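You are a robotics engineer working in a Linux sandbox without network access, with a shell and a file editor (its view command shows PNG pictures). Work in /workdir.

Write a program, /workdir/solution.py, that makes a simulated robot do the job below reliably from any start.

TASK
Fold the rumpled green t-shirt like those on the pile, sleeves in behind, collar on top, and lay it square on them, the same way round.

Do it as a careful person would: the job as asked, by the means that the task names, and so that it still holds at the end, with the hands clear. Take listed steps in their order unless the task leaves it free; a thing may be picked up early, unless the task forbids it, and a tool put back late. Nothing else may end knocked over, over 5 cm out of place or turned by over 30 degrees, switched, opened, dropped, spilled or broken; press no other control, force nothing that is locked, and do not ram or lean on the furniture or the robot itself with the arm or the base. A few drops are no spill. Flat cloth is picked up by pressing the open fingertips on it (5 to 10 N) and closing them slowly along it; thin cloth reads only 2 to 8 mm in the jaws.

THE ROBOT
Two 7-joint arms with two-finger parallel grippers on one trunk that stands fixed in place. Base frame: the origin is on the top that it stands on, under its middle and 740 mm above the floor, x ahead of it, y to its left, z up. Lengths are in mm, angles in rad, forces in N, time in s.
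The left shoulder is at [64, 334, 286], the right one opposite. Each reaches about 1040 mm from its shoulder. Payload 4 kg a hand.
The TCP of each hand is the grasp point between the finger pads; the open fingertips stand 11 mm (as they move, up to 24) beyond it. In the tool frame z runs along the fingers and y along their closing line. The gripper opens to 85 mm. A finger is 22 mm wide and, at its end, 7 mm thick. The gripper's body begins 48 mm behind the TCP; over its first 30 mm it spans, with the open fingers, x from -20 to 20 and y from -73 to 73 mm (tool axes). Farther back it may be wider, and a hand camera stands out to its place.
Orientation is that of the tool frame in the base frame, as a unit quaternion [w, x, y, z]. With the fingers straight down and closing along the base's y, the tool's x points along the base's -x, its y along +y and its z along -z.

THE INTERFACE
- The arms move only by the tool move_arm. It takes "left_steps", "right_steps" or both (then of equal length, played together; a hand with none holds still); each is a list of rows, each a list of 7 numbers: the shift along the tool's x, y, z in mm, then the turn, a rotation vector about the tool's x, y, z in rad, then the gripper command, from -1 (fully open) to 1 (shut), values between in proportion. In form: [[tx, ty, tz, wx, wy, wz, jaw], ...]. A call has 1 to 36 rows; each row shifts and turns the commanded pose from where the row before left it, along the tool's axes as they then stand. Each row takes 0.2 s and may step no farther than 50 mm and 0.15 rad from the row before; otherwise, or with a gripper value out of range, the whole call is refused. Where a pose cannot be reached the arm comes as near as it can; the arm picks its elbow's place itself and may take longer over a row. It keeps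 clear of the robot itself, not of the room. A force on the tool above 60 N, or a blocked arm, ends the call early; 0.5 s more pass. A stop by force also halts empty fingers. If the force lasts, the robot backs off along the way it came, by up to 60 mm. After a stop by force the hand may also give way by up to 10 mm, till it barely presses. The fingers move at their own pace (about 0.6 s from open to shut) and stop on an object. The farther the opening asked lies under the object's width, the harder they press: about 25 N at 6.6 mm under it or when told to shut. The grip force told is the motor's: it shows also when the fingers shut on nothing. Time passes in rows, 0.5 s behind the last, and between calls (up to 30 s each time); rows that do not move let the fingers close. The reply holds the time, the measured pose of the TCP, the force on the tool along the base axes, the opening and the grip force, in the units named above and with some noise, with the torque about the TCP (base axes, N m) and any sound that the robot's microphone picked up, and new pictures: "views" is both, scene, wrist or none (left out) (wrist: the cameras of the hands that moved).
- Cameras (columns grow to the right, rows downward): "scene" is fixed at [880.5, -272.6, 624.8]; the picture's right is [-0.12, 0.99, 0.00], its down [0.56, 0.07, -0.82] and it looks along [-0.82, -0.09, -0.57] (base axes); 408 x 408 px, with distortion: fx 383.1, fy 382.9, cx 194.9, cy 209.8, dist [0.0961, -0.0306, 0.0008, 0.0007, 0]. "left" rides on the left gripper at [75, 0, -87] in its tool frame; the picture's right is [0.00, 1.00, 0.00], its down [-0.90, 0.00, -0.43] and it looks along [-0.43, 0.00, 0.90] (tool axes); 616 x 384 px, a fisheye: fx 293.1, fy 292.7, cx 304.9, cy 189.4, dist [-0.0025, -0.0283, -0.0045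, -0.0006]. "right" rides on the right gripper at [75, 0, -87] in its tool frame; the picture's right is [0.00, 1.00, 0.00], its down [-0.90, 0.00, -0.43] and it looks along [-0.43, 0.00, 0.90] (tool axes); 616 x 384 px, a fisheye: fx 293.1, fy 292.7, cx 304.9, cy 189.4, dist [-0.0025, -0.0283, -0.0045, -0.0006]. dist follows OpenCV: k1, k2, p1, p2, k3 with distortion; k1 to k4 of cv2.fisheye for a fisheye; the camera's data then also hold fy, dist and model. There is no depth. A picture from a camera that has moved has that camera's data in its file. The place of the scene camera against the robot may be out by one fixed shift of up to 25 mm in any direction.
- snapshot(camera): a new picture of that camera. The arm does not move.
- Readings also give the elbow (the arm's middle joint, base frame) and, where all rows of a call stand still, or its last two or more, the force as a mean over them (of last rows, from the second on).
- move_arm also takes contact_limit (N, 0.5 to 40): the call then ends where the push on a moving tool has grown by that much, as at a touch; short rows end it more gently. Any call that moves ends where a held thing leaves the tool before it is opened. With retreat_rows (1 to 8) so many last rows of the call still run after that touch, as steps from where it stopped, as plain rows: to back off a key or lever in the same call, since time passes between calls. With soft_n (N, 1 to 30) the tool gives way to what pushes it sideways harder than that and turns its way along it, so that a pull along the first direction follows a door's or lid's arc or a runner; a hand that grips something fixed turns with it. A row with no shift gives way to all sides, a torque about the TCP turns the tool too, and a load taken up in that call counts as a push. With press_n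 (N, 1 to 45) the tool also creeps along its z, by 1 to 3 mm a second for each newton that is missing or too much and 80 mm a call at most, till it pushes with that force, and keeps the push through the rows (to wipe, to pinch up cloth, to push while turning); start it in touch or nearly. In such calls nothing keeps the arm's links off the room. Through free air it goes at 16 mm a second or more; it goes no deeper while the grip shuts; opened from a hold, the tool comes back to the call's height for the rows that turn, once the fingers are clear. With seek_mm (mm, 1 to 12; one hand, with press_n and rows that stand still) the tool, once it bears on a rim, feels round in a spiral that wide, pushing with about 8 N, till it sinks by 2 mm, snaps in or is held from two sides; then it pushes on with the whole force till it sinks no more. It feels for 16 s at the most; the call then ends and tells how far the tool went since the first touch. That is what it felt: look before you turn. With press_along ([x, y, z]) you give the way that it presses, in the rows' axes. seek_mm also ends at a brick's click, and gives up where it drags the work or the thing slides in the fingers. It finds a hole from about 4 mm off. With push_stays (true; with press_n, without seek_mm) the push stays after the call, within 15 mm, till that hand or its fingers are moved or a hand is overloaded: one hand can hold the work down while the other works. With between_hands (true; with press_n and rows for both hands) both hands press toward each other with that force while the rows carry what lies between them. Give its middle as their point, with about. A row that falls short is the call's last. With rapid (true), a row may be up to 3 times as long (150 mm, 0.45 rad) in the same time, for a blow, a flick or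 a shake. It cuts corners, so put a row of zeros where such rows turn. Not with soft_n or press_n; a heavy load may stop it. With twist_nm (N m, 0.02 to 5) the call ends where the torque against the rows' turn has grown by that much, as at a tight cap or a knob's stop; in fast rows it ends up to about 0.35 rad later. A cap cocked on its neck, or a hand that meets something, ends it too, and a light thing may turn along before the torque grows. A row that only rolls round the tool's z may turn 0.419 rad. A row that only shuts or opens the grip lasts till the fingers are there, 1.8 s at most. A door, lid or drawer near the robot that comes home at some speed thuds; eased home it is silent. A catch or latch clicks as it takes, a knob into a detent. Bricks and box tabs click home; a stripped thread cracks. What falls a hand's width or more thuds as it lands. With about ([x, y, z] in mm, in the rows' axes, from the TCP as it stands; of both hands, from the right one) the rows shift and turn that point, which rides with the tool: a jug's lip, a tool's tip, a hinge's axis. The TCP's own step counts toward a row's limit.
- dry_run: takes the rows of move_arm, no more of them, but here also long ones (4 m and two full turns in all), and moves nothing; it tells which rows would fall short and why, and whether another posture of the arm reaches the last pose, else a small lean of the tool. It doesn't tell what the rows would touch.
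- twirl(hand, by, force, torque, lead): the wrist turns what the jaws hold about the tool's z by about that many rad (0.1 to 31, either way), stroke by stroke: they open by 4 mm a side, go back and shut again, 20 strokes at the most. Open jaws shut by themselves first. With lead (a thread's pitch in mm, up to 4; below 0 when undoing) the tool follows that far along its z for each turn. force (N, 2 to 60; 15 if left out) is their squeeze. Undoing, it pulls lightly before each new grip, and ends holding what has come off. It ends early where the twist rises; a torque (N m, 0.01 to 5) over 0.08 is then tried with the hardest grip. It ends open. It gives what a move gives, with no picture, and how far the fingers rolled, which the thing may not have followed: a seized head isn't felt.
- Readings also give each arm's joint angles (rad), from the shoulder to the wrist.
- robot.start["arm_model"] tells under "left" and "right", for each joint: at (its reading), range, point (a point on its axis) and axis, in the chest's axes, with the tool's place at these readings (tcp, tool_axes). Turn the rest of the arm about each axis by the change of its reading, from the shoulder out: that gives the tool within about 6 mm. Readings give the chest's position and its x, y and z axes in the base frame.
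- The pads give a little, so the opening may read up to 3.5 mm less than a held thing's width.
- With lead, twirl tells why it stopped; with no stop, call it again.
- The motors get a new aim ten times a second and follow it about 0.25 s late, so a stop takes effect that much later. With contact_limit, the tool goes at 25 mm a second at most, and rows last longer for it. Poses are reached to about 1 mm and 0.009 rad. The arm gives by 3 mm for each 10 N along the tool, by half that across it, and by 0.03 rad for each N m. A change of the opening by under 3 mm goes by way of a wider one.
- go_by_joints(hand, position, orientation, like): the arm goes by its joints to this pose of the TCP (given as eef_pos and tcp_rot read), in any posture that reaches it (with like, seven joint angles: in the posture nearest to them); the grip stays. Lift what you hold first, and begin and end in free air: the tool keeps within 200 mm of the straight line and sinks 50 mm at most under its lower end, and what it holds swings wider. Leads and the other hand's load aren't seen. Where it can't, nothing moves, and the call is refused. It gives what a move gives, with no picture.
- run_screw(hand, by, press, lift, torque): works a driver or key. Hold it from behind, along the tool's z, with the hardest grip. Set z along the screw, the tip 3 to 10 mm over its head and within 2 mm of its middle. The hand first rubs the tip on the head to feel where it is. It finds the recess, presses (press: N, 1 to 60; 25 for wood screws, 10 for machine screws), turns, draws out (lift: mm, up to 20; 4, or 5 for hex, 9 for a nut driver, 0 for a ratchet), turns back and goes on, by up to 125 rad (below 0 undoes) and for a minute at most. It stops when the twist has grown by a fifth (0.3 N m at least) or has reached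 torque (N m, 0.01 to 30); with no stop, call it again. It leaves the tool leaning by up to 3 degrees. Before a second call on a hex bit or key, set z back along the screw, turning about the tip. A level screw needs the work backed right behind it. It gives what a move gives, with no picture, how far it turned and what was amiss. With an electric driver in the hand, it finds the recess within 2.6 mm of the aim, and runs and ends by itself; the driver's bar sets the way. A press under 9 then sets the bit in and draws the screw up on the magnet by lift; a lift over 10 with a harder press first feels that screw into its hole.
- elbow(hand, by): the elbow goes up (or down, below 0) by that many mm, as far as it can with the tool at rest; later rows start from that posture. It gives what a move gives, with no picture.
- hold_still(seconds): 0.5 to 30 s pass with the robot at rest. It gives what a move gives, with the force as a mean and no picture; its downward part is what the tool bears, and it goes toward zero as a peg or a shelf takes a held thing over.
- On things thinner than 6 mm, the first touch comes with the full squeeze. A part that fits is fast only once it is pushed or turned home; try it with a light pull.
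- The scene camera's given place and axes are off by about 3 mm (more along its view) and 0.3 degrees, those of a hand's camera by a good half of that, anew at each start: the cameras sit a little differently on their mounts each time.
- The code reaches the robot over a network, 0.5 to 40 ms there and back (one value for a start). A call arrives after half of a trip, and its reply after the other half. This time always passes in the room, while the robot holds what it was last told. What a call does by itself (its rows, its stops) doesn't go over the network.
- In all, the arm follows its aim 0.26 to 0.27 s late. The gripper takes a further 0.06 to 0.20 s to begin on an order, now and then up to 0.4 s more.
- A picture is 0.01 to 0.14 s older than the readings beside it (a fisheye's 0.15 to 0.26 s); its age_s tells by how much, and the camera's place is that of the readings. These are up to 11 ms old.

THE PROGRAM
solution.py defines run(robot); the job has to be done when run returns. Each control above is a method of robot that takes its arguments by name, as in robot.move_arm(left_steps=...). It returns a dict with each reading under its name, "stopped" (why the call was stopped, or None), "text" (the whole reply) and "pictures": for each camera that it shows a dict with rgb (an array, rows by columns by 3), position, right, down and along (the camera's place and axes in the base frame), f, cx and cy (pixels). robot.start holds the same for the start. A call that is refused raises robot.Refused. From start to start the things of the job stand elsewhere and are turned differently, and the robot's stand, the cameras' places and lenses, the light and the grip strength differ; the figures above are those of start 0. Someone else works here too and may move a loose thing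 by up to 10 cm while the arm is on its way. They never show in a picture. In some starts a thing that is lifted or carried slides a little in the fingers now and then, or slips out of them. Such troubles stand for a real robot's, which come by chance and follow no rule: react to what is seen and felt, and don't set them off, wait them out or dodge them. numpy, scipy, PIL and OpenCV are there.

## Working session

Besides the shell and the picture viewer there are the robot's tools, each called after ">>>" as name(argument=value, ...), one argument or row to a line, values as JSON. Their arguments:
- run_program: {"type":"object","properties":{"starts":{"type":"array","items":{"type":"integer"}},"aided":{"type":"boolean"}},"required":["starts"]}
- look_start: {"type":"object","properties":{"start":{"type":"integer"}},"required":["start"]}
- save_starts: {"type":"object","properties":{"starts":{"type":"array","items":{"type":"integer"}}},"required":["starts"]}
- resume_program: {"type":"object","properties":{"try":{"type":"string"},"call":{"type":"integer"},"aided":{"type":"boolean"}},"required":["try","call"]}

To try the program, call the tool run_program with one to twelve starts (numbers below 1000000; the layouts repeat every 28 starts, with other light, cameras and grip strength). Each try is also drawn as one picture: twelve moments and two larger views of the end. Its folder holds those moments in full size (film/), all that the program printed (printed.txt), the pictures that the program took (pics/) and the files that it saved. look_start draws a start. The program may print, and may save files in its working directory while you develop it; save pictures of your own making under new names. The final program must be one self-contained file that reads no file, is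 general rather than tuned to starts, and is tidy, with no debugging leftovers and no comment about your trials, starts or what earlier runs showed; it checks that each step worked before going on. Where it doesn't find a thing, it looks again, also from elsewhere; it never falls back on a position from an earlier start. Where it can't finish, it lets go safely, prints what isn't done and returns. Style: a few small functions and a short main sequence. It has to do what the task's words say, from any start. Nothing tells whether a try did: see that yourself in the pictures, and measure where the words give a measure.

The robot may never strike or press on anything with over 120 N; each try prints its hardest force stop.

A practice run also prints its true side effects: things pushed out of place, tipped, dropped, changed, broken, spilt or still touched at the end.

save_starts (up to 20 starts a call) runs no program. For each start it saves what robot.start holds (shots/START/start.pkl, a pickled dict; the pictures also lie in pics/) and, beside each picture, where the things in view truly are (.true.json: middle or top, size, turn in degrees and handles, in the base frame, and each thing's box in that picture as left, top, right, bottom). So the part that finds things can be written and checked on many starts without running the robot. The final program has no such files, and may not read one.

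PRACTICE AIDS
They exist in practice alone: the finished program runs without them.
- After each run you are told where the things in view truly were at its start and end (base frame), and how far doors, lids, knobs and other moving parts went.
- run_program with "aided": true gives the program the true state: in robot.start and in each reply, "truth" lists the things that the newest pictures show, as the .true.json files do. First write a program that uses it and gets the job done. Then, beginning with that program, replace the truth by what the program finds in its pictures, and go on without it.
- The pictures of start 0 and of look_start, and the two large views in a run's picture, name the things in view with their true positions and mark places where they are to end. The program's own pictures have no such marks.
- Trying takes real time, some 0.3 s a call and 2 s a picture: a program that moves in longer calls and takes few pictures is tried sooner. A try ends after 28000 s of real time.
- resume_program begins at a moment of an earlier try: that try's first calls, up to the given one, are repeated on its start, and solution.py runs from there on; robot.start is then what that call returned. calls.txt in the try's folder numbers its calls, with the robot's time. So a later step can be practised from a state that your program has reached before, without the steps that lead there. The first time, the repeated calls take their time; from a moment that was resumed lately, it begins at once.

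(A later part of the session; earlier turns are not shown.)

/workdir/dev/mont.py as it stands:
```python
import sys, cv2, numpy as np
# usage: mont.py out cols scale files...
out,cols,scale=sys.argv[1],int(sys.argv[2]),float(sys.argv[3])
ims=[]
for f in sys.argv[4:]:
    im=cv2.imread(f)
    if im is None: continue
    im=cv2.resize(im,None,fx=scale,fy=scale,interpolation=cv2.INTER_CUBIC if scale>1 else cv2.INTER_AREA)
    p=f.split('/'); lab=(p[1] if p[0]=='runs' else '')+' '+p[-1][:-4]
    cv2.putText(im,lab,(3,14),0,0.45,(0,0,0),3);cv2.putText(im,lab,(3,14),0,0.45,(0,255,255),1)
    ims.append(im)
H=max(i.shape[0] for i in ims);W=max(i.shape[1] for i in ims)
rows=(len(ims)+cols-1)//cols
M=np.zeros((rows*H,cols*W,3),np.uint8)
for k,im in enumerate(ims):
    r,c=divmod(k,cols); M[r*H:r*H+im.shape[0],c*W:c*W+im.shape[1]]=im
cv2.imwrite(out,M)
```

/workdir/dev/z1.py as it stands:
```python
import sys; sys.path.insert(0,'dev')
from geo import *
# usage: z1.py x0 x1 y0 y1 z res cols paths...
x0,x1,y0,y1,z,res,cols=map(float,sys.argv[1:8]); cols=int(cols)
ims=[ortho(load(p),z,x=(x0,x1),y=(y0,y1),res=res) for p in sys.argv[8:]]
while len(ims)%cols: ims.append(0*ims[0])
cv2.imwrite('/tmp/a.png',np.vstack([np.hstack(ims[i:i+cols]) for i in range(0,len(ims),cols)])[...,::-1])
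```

View /tmp/m.png

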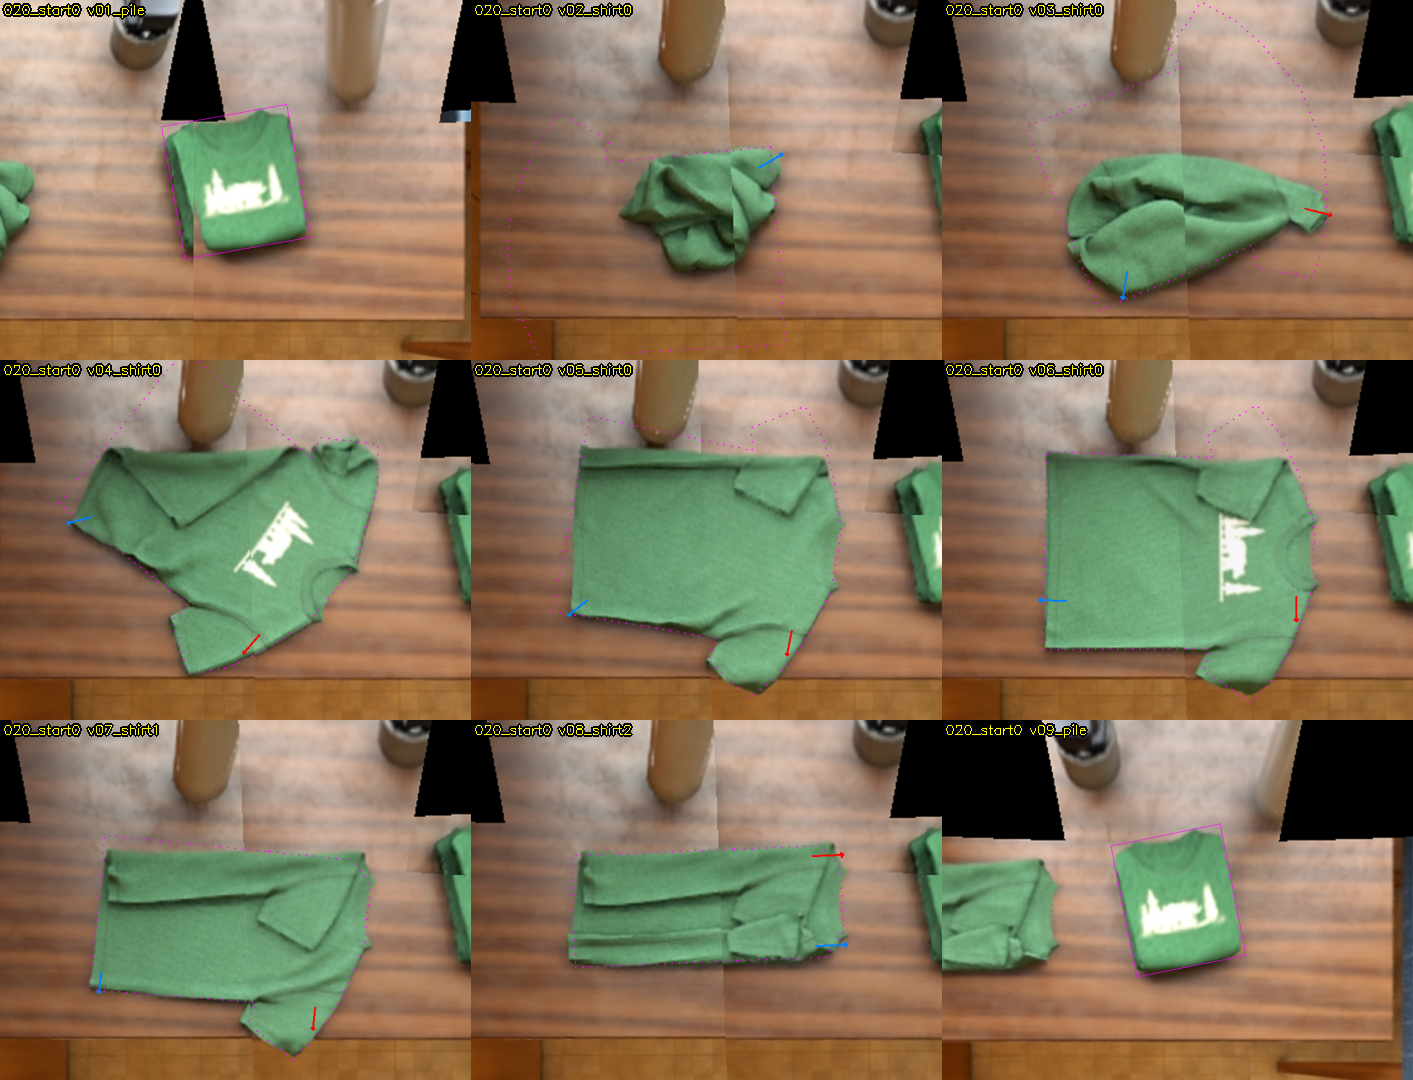

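```bash
cd /workdir; python3 dev/mont.py /tmp/m.png 3 0.62 runs/020_start6/v*.png; python3 dev/mont.py /tmp/m1.png 3 0.62 runs/020_start1/v*.png; python3 dev/mont.py /tmp/m2.png 3 0.62 runs/020_start2/v*.png; tail -8 runs/020_start0/moves.txt
```

```text
79 move_ 2 rt4 t243.4  l [443 144 424] w85.3 F[-0.7  0.9 -0.6] q[ 0.4  0.4  0.   1.  -0.1  1.8 -0.4] e[196 272 682] r [ 443 -156  424] w85.3 F[-0.4 -0.1 -0.1] q[ 0.4  0.3 -0.   1.1 -0.   1.8 -0.4] e[ 197 -282  681]
80 go_by 0 rt5 t248.2  l [194 -83 134] w85.3 F[-0.4  0.3  0. ] q[ 1.3  0.4  0.   2.   0.2  0.6 -1.5] e[106 168 672]
81 go_by 0 rt4 t251.3  r [346 -76 134] w85.3 F[-0.7  0.1  0.2] q[ 0.7  0.5 -0.   1.8  0.   1.  -0.7] e[ 224 -193  649]
82 move_ 3 rt5 t252.5  l [196 -84  32] w50.5 F[ 0.4  0.4 -0.5] q[ 1.4  0.6  0.1  2.1  0.2  0.2 -1.5] e[118  83 622] r [345 -76  36] w49.9 F[-1.2 -0.4 -0.2] q[ 0.8  0.7  0.   1.9  0.   0.8 -0.7] e[ 266 -148  608]
83 move_ 13 rt45 t255.6  l [ 198 -110   27] w6.8 F[-0.1  2.2  6.1] q[ 1.4  0.7  0.1  2.   0.2  0.3 -1.5] e[115  72 612] r [ 346 -100   28] w6.4 F[-0.8  1.9  6.2] q[ 0.7  0.7  0.   1.9  0.1  0.7 -0.7] e[ 270 -159  606]
84 move_ 11 rt27 t256.8 STOP stopped in row 4 (right hand): the held thing left the tool; the comma l [ 209 -112   94] w5.0 F[-0.5 -1.1  2.4] q[ 1.3  0.6  0.   1.9  0.2  0.5 -1.5] e[119 116 646] r [ 360 -104   95] w0.0 F[2.3 1.7 3.7] q[ 0.6  0.6 -0.   1.9  0.   0.8 -0.6] e[ 243 -202  640]
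85 move_ 4 rt23 t258.2  l [ 241 -238   60] w4.2 F[0.4 0.3 0.5] q[ 1.3  0.9  0.   1.3  0.1  0.9 -1.4] e[143  13 552]
   ! left hand out of reach, approached as far as the arm can: row 4 (row 4: the arm would meet the other arm; short by 31.0 mm and 0.017 rad)
```

View /tmp/m.png

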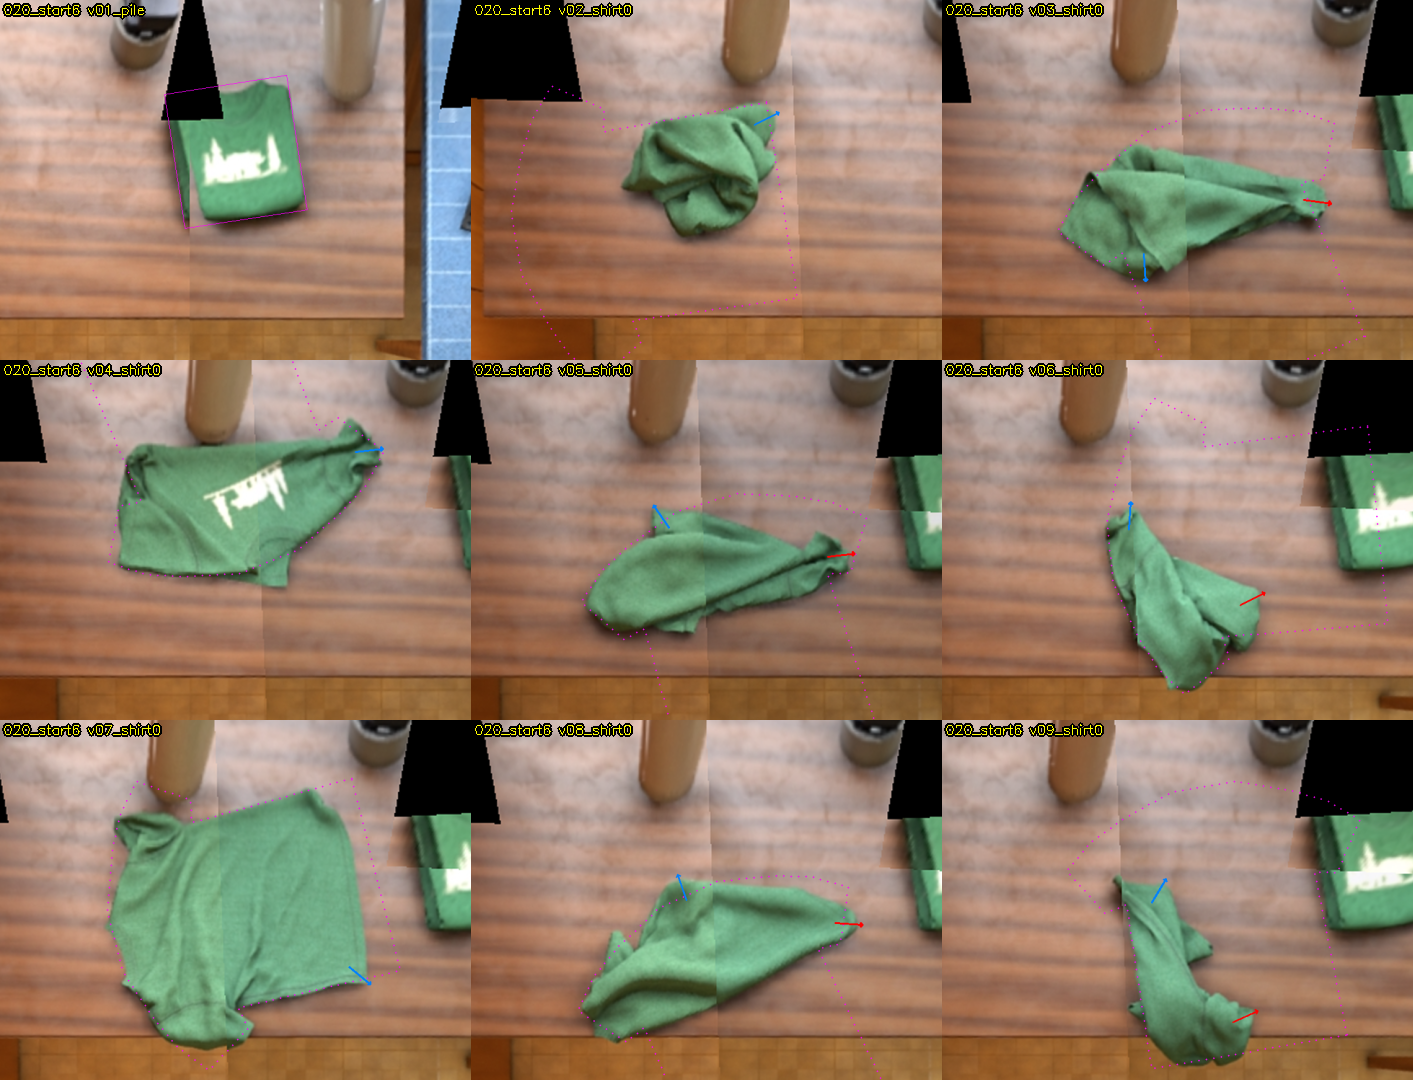

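View /tmp/m1.png

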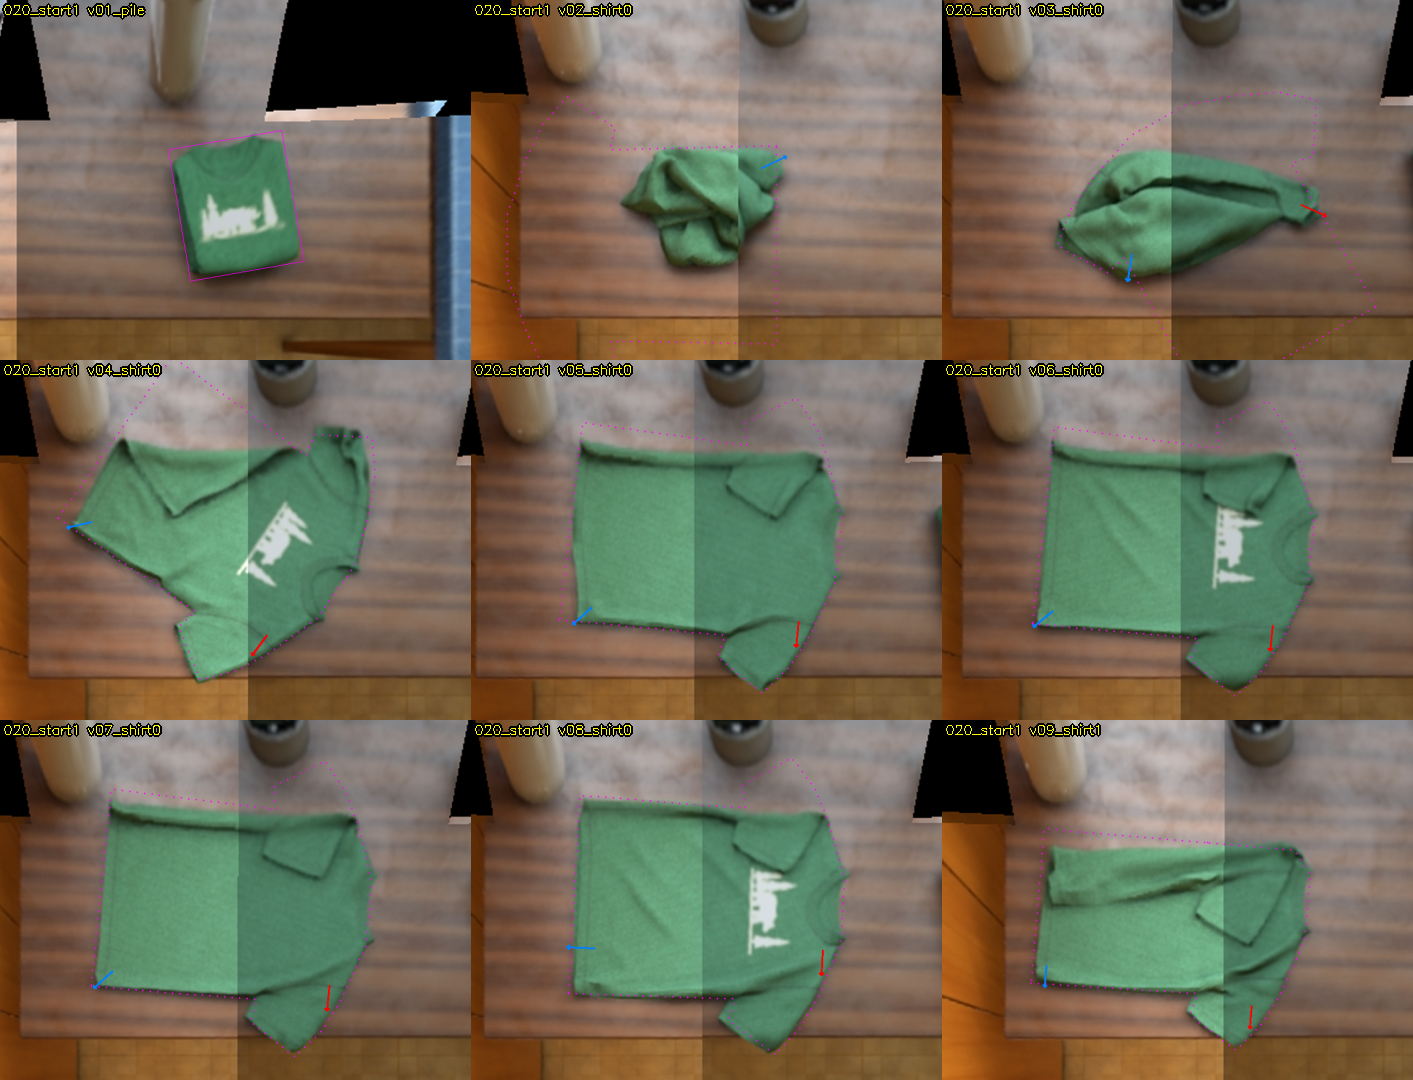

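View /tmp/m2.png

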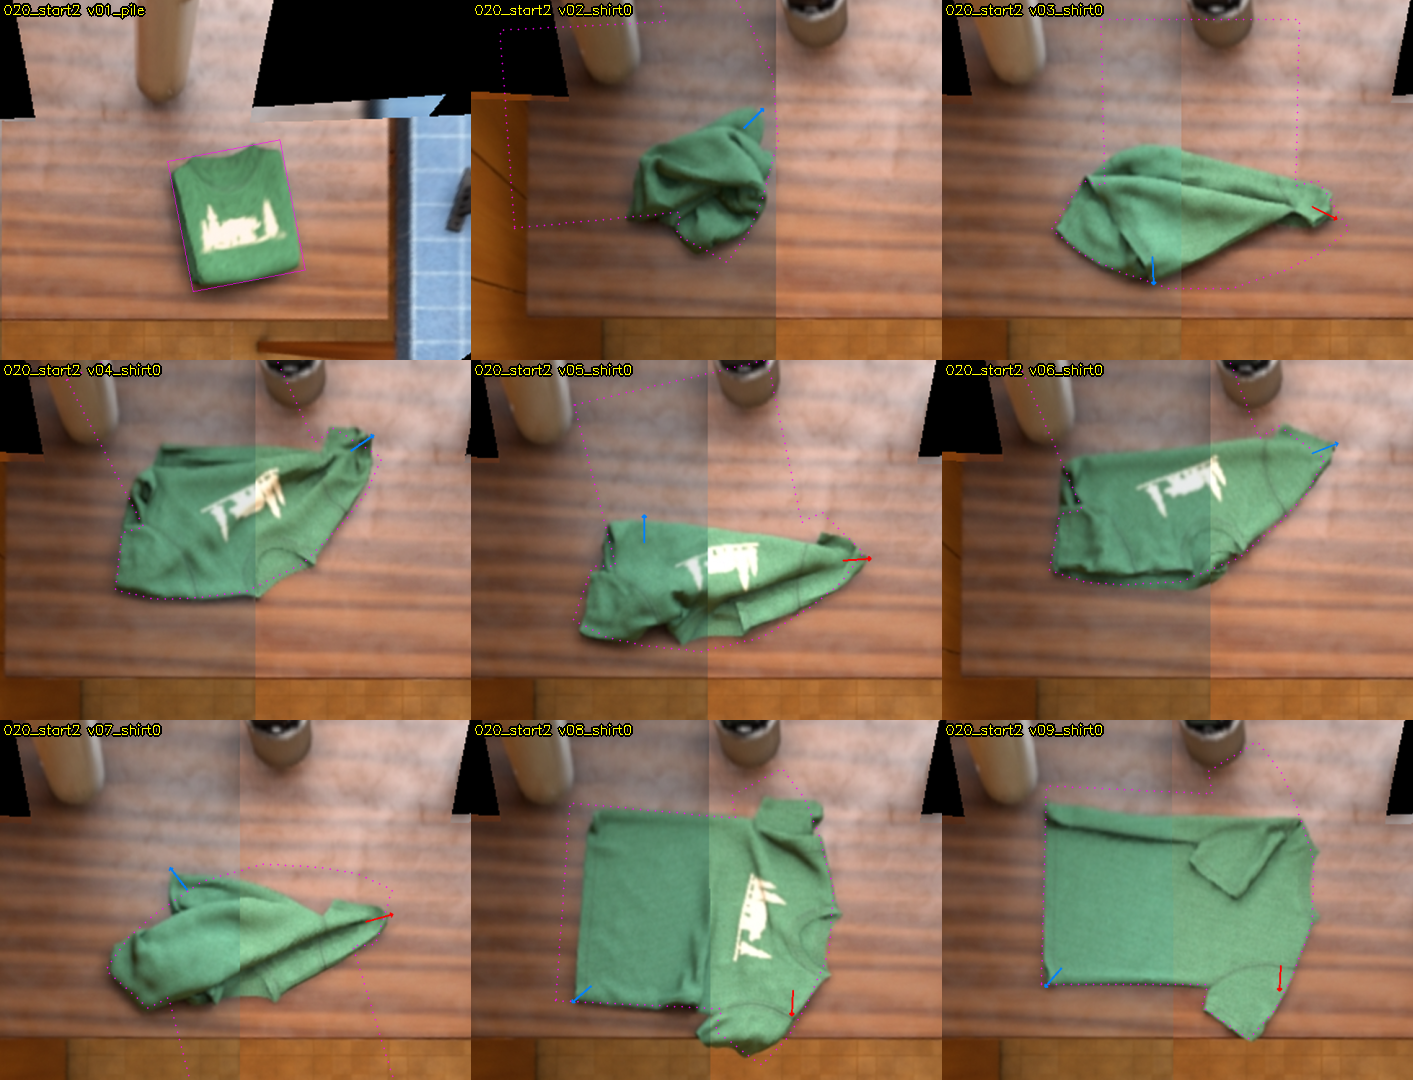

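```bash
cd /workdir; sed -n '43,50p;77,85p' runs/020_start6/moves.txt | sed 's/ q\[[^]]*\] e\[[^]]*\]//g'; echo; grep -h "rt" runs/020_start0/moves.txt | sed 's/ q\[[^]]*\] e\[[^]]*\]//g' | sed -n '8,30p;56,76p'; python3 dev/mont.py /tmp/m.png 5 0.7 $(for s in 0 1 2 6; do ls runs/020_start$s/pics/*_scene.png | sed -n '2,6p'; done)
```

```text
43 go_by 0 rt4 t131.8  r [ 236 -320  134] w85.3 F[-0.2  0.3 -1. ]
44 move_ 3 rt6 t132.9  l [292 -27  32] w44.6 F[0.  0.3 0.4] r [ 241 -322   32] w45.1 F[0.5 1.9 6. ]
45 move_ 13 rt36 t136.1  l [295 -49  26] w3.8 F[-0.8  2.7  7.4] r [ 255 -309   29] w4.9 F[-1.1 -1.3  9. ]
46 move_ 11 rt33 t139.3  l [ 458 -125  403] w3.8 F[ 0.5 -0.1 -0.5] r [ 454 -392  404] w0.1 F[1.1 0.3 0.1]
47 move_ 10 rt32 t141.9  l [ 252 -257   51] w3.8 F[ 0.9  0.5 -0.4]
48 move_ 2 rt21 t143.2  l [ 251 -257   51] w40.4 F[ 0.4 -0.3  0.3] r [ 454 -392  404] w40.0 F[0.5 0.1 0.2]
49 move_ 3 rt17 t144.3  l [ 250 -256  155] w40.4 F[ 0.1  0.  -1.6] r [ 455 -391  405] w40.0 F[-0.8  0.5  0.4]
50 go_by 0 rt7 t147.7  r [ 443 -410  424] w40.0 F[ 0.7 -1.1 -0.2]
77 go_by 0 rt5 t234.3  r [ 252 -302  134] w85.1 F[ 0.   0.7 -0.5]
78 move_ 3 rt7 t235.5  l [307 -29  32] w44.1 F[-0.6  0.1  1. ] r [ 258 -302   30] w45.1 F[2.2 0.8 5.7]
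79 move_ 13 rt37 t238.6  l [305 -52  26] w3.8 F[-0.4  1.5  6.5] r [ 274 -295   29] w6.3 F[-2.2  0.2  7. ]
80 move_ 11 rt31 t241.7  l [ 458 -140  400] w3.8 F[-0.4 -0.1 -0.3] r [ 458 -386  403] w5.7 F[ 0.4 -0.4 -0.2]
81 move_ 15 rt23 t243.8 STOP stopped in row 8 (right hand): the force on the tool changed by as muc l [ 460 -110  402] w3.8 F[-0.7 -1.  -0.5] r [ 456 -409  403] w0.0 F[-0.2 -0.5  0.4]
82 move_ 10 rt31 t246.3  l [ 249 -253   55] w3.8 F[-0.4 -0.1  0.1]
83 move_ 2 rt14 t247.6  l [ 248 -253   56] w40.6 F[-0.1 -0.2  1. ] r [ 457 -408  403] w39.9 F[-0.1  0.3 -0.3]
84 move_ 3 rt7 t248.8  l [ 249 -254  153] w40.6 F[ 0.1  0.5 -0.3] r [ 457 -408  403] w39.9 F[ 0.  -0.5 -0.1]
85 go_by 0 rt4 t251.8  l [ 441 -106  424] w40.6 F[-0.3  0.  -0.7]

8 go_by 0 rt4 t24.9  l [440 230 424] w85.2 F[-1.   0.   0.2]
9 go_by 0 rt5 t29.1  r [ 238 -194  134] w85.0 F[ 0.6 -0.2 -0.1]
10 move_ 3 rt6 t30.2  r [ 237 -191   31] w44.8 F[ 0.6 -0.3  0.3]
11 move_ 13 rt38 t33.4  r [ 248 -210   29] w3.1 F[-1.3  1.9  6.1]
12 move_ 14 rt45 t36.8  r [ 397 -458  542] w2.8 F[ 0.   0.5 -0.4]
13 move_ 16 rt56 t40.7  r [304 -51  36] w2.8 F[ 0.   0.7 -0.7]
14 move_ 2 rt15 t42.0  r [304 -51  36] w25.7 F[1.1 0.2 2.1]
15 move_ 3 rt9 t43.3  r [302 -31 129] w25.7 F[-0.3  0.7  0.5]
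16 go_by 0 rt5 t47.2  r [ 443 -421  424] w25.7 F[ 0.  -1.   1.3]
17 go_by 0 rt3 t49.9  l [ 440 -117  424] w85.2 F[-0.5  0.2 -0.6]
18 move_ 2 rt5 t51.4  l [ 440 -116  424] w85.2 F[ 0.5 -0.1  0.2] r [ 443 -420  424] w85.4 F[-0.2  0.1  0.7]
19 go_by 0 rt4 t56.2  l [322 -40 134] w85.2 F[0.7 0.7 0. ]
20 go_by 0 rt5 t60.7  r [ 443 -353  134] w85.4 F[-0.1 -0.4 -0.1]
21 move_ 3 rt8 t62.3  l [324 -38  30] w44.3 F[-0.2  0.1  0.4] r [ 442 -351   30] w44.0 F[ 0.1 -0.1  0.3]
22 move_ 13 rt42 t65.5  l [319 -59  27] w6.1 F[1.2 1.8 7.7] r [ 423 -348   27] w5.6 F[ 2.2 -0.4  7. ]
23 move_ 10 rt33 t68.2  l [ 464 -111  402] w5.7 F[ 0.8 -0.3 -0.2] r [ 464 -421  402] w5.6 F[ 0.2  1.  -0.1]
24 move_ 15 rt25 t70.6 STOP stopped in row 9 (right hand): the force on the tool changed by as muc l [463 -84 401] w5.8 F[-0.6 -2.3 -1.4] r [ 465 -454  400] w5.6 F[-0.2  2.8 -0.4]
25 move_ 16 rt45 t74.4  l [128 -86  40] w5.8 F[ 0.  -1.5 -0.7] r [ 165 -454   37] w5.6 F[-1.1  2.9  0.2]
26 move_ 2 rt15 t76.0  l [128 -84  40] w25.9 F[-0.2 -0.4  0.3] r [ 166 -455   37] w26.0 F[ 0.2  0.8 -0.3]
27 move_ 3 rt10 t77.3  l [114 -87 128] w25.9 F[ 0.1 -0.1 -0.2] r [ 148 -453  128] w26.0 F[0.  0.7 0.5]
28 go_by 0 rt5 t81.7  l [ 440 -117  423] w25.9 F[ 0.3  0.2 -0.5]
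29 go_by 0 rt6 t87.1  r [ 443 -420  424] w26.0 F[ 0.6 -0.5 -0.2]
30 move_ 2 rt5 t88.6  l [ 440 -117  424] w85.3 F[-0.3 -0.7 -0.6] r [ 443 -420  424] w85.2 F[ 0.5 -0.5 -0.4]
56 go_by 0 rt3 t178.9  r [ 367 -467  134] w85.3 F[ 0.   0.  -0.7]
57 move_ 3 rt6 t180.6  l [382 -73  30] w39.9 F[-0.5  0.7  0.6] r [ 368 -466   29] w43.9 F[-0.4  0.7  1.1]
58 move_ 13 rt30 t183.7  l [383 -74  26] w5.0 F[-0.8  0.3  6.8] r [ 370 -445   26] w4.0 F[ 1.  -1.3  4.7]
59 move_ 10 rt34 t186.3  l [461 -84 398] w4.4 F[ 0.8 -0.2 -0.4] r [ 461 -455  400] w4.0 F[0.3 0.2 0.1]
60 move_ 15 rt27 t188.1 STOP stopped in row 6 (left hand): the force on the tool changed by as much l [462 -66 401] w2.5 F[ 0.4 -2.2 -0.5] r [ 460 -474  401] w4.0 F[ 0.   0.6 -1.3]
61 move_ 15 rt49 t191.8  l [209 -70  37] w2.5 F[ 1.5 -0.3  0.3] r [ 217 -474   38] w4.0 F[-0.3 -0.7  0.1]
62 move_ 2 rt11 t193.1  l [210 -70  37] w26.0 F[-0.2  0.   0.1] r [ 217 -474   38] w25.4 F[0.6 0.  0.7]
63 move_ 3 rt6 t194.4  l [185 -66 128] w26.0 F[-0.1  0.  -0.3] r [ 190 -474  126] w25.4 F[-0.6  0.   0.2]
64 go_by 0 rt4 t198.6  l [ 440 -117  424] w26.0 F[ 0.3  0.4 -0.3]
65 go_by 0 rt5 t202.7  r [ 443 -420  424] w25.4 F[-0.1 -0.1  0. ]
66 move_ 2 rt4 t204.3  l [ 440 -117  424] w85.5 F[ 0.3 -0.3 -0.4] r [ 443 -420  424] w85.2 F[ 0.6 -0.3 -0.6]
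67 go_by 0 rt6 t210.3  r [ 406 -496  134] w85.2 F[0.  0.2 0.2]
68 go_by 0 rt6 t215.7  l [ 461 -150  134] w85.5 F[ 0.   0.  -0.3]
69 move_ 3 rt4 t217.0  l [ 458 -151   28] w36.3 F[-0.3  0.6 -0.7] r [ 405 -493   32] w33.6 F[-0.9 -0.6  0. ]
70 move_ 13 rt35 t220.2  l [ 459 -153   26] w4.2 F[ 0.3 -0.6  7.1] r [ 389 -492   26] w3.5 F[2.2 0.  7.4]
71 move_ 9 rt32 t222.7  l [ 316 -142   32] w4.2 F[0.9 0.9 1.5] r [ 338 -491   34] w3.5 F[ 0.1 -0.1  0.6]
72 move_ 2 rt17 t224.0  l [ 316 -142   31] w26.5 F[1.2 0.1 2.4] r [ 338 -491   34] w25.5 F[-0.3 -1.1  0.2]
73 move_ 3 rt12 t225.2  l [ 283 -141  122] w26.5 F[ 0.  -0.1  0.3] r [ 300 -491  124] w25.5 F[-0.1  0.  -0.3]
74 go_by 0 rt4 t229.3  l [ 440 -117  424] w26.5 F[ 0.   0.1 -0.6]
75 go_by 0 rt5 t235.6  r [ 443 -421  424] w25.5 F[ 0.5 -0.7 -0.1]
76 move_ 2 rt5 t237.1  l [ 440 -117  424] w85.3 F[ 0.5 -0.3  0. ] r [ 443 -421  424] w85.3 F[-0.3  0.1  0.8]
```

View /tmp/m.png

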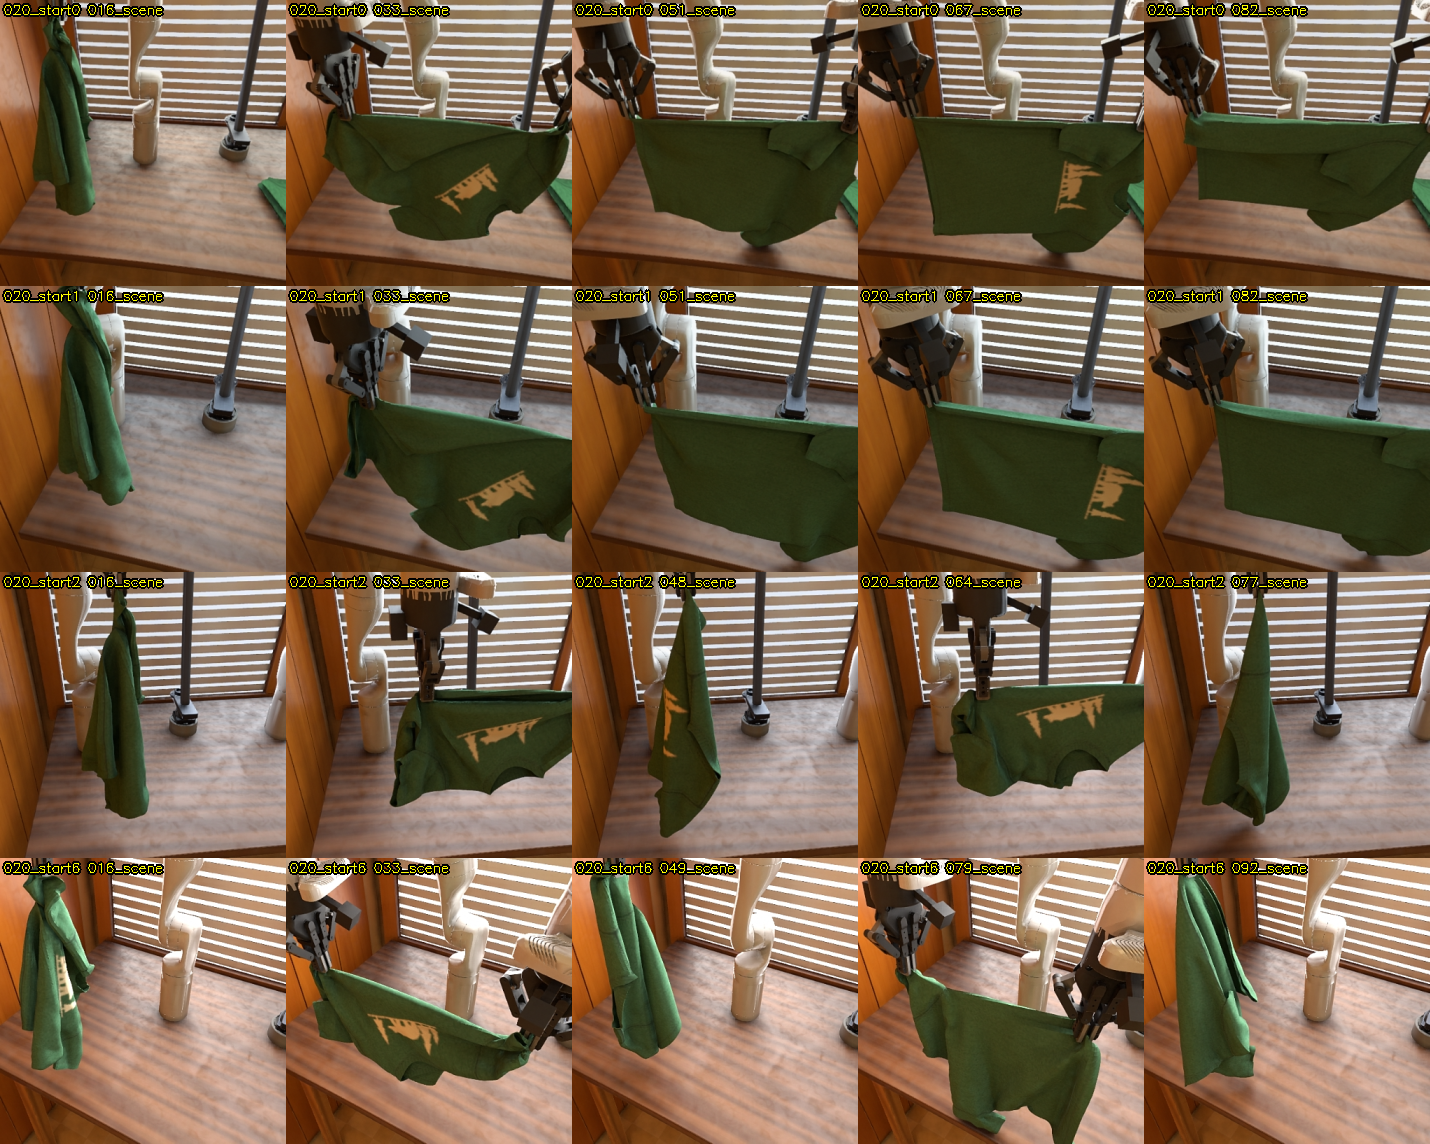

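```bash
cd /workdir; python3 - <<'EOF'
import cv2,numpy as np
fs=['020_start0/v03_shirt0','020_start1/v03_shirt0','020_start2/v03_shirt0','020_start6/v03_shirt0','020_start2/v07_shirt0','020_start6/v05_shirt0']
ims=[]
for f in fs:
    im=cv2.imread(f'runs/{f}.png')[210:510,160:660]
    im=np.clip((im.astype(float)-20)*1.45,0,255).astype(np.uint8)
    ims.append(cv2.resize(im,None,fx=1.5,fy=1.5,interpolation=cv2.INTER_CUBIC))
cv2.imwrite('/tmp/m.png',np.vstack([np.hstack(ims[i:i+2]) for i in (0,2,4)]))
EOF
```

```text
(no output)
```

View /tmp/m.png

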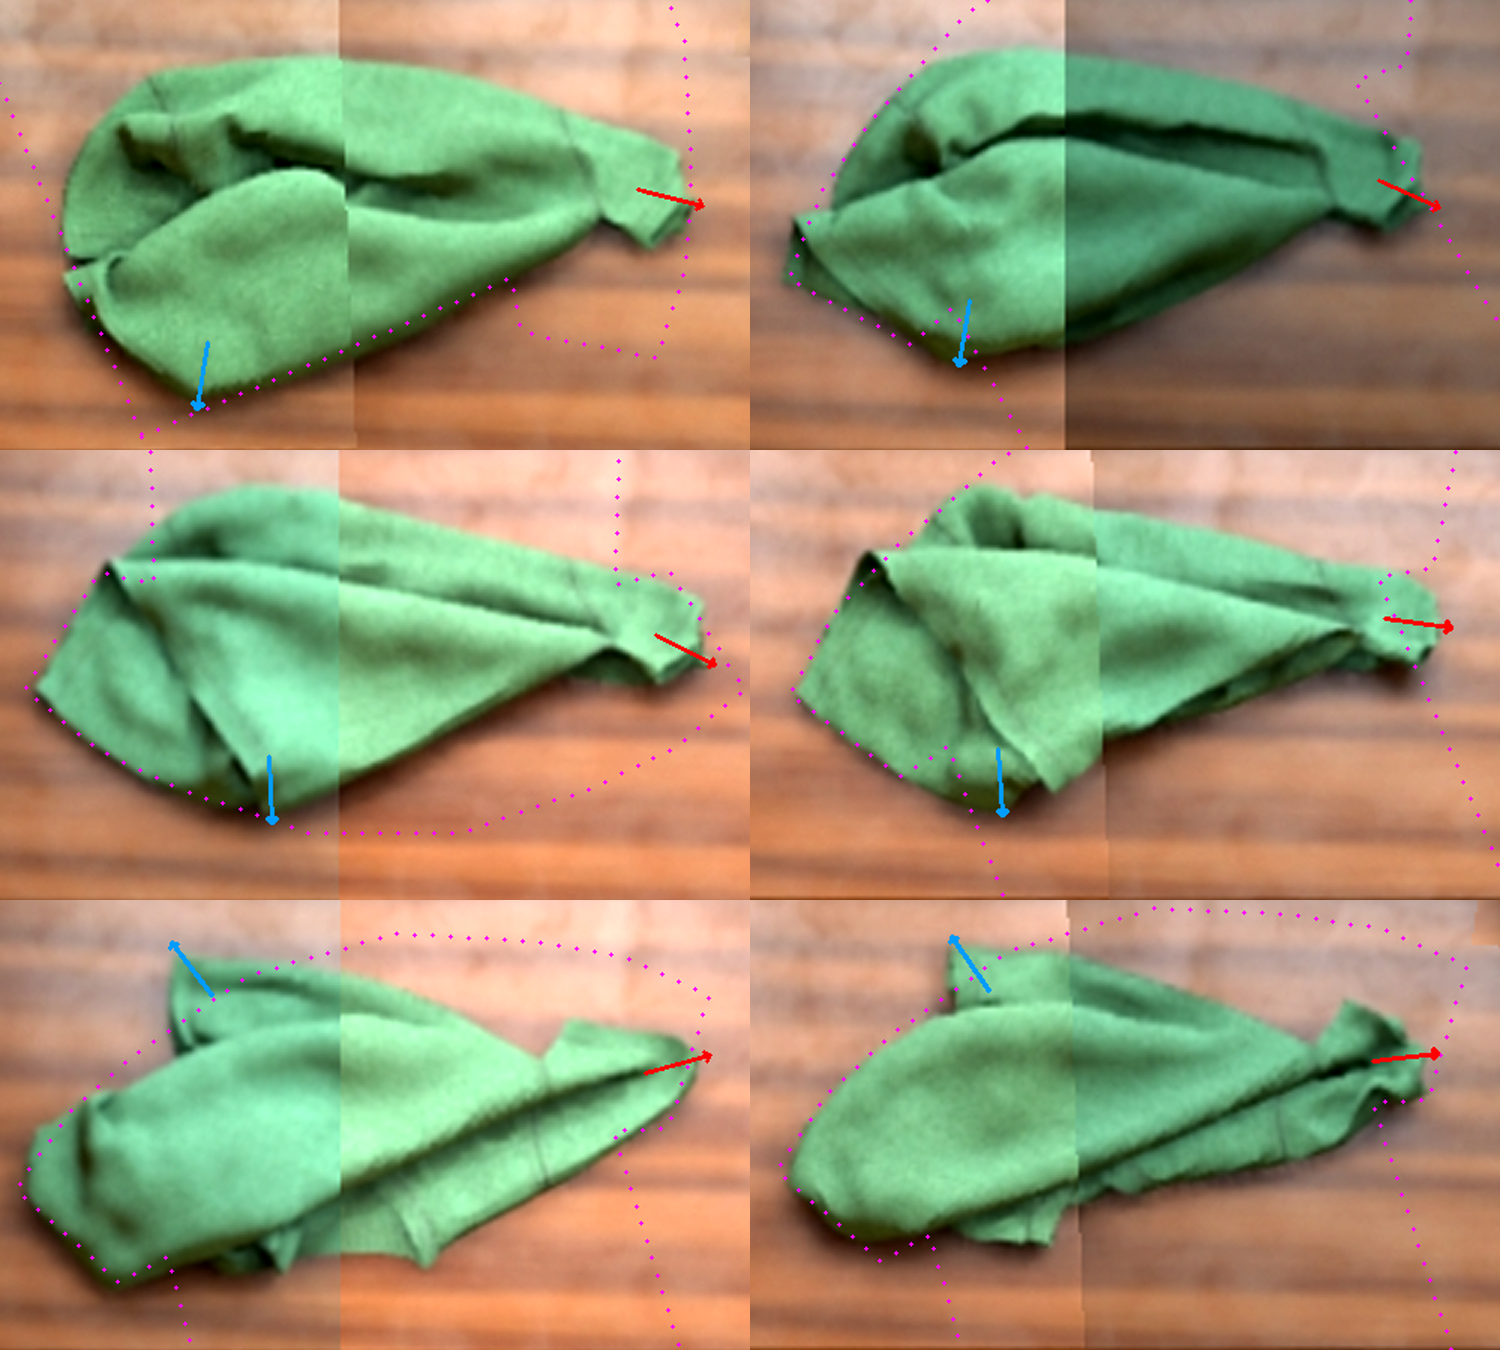

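```bash
cd /workdir; ls runs/020_start0/film; tail -12 runs/020_start0/calls.txt | cut -c1-250; python3 dev/z1.py 130 440 -540 0 5 0.5 1 runs/020_start0/pics/102_left runs/020_start0/pics/102_right; python3 dev/mont.py /tmp/m.png 2 1.6 runs/020_start0/pics/111_scene.png runs/020_start0/film/$(ls runs/020_start0/film | tail -1)
```

```text
00_0s.png
01_20s.png
02_42s.png
03_62s.png
04_76s.png
05_94s.png
06_118s.png
07_143s.png
08_175s.png
09_199s.png
10_236s.png
11_258s.png
74 229.3 s go_by_joints
75 235.6 s go_by_joints
76 237.1 s move_arm
77 239.9 s go_by_joints
78 242.4 s go_by_joints
79 243.4 s move_arm
80 248.2 s go_by_joints
81 251.3 s go_by_joints
82 252.5 s move_arm
83 255.6 s move_arm
84 256.8 s move_arm
85 258.2 s move_arm
```

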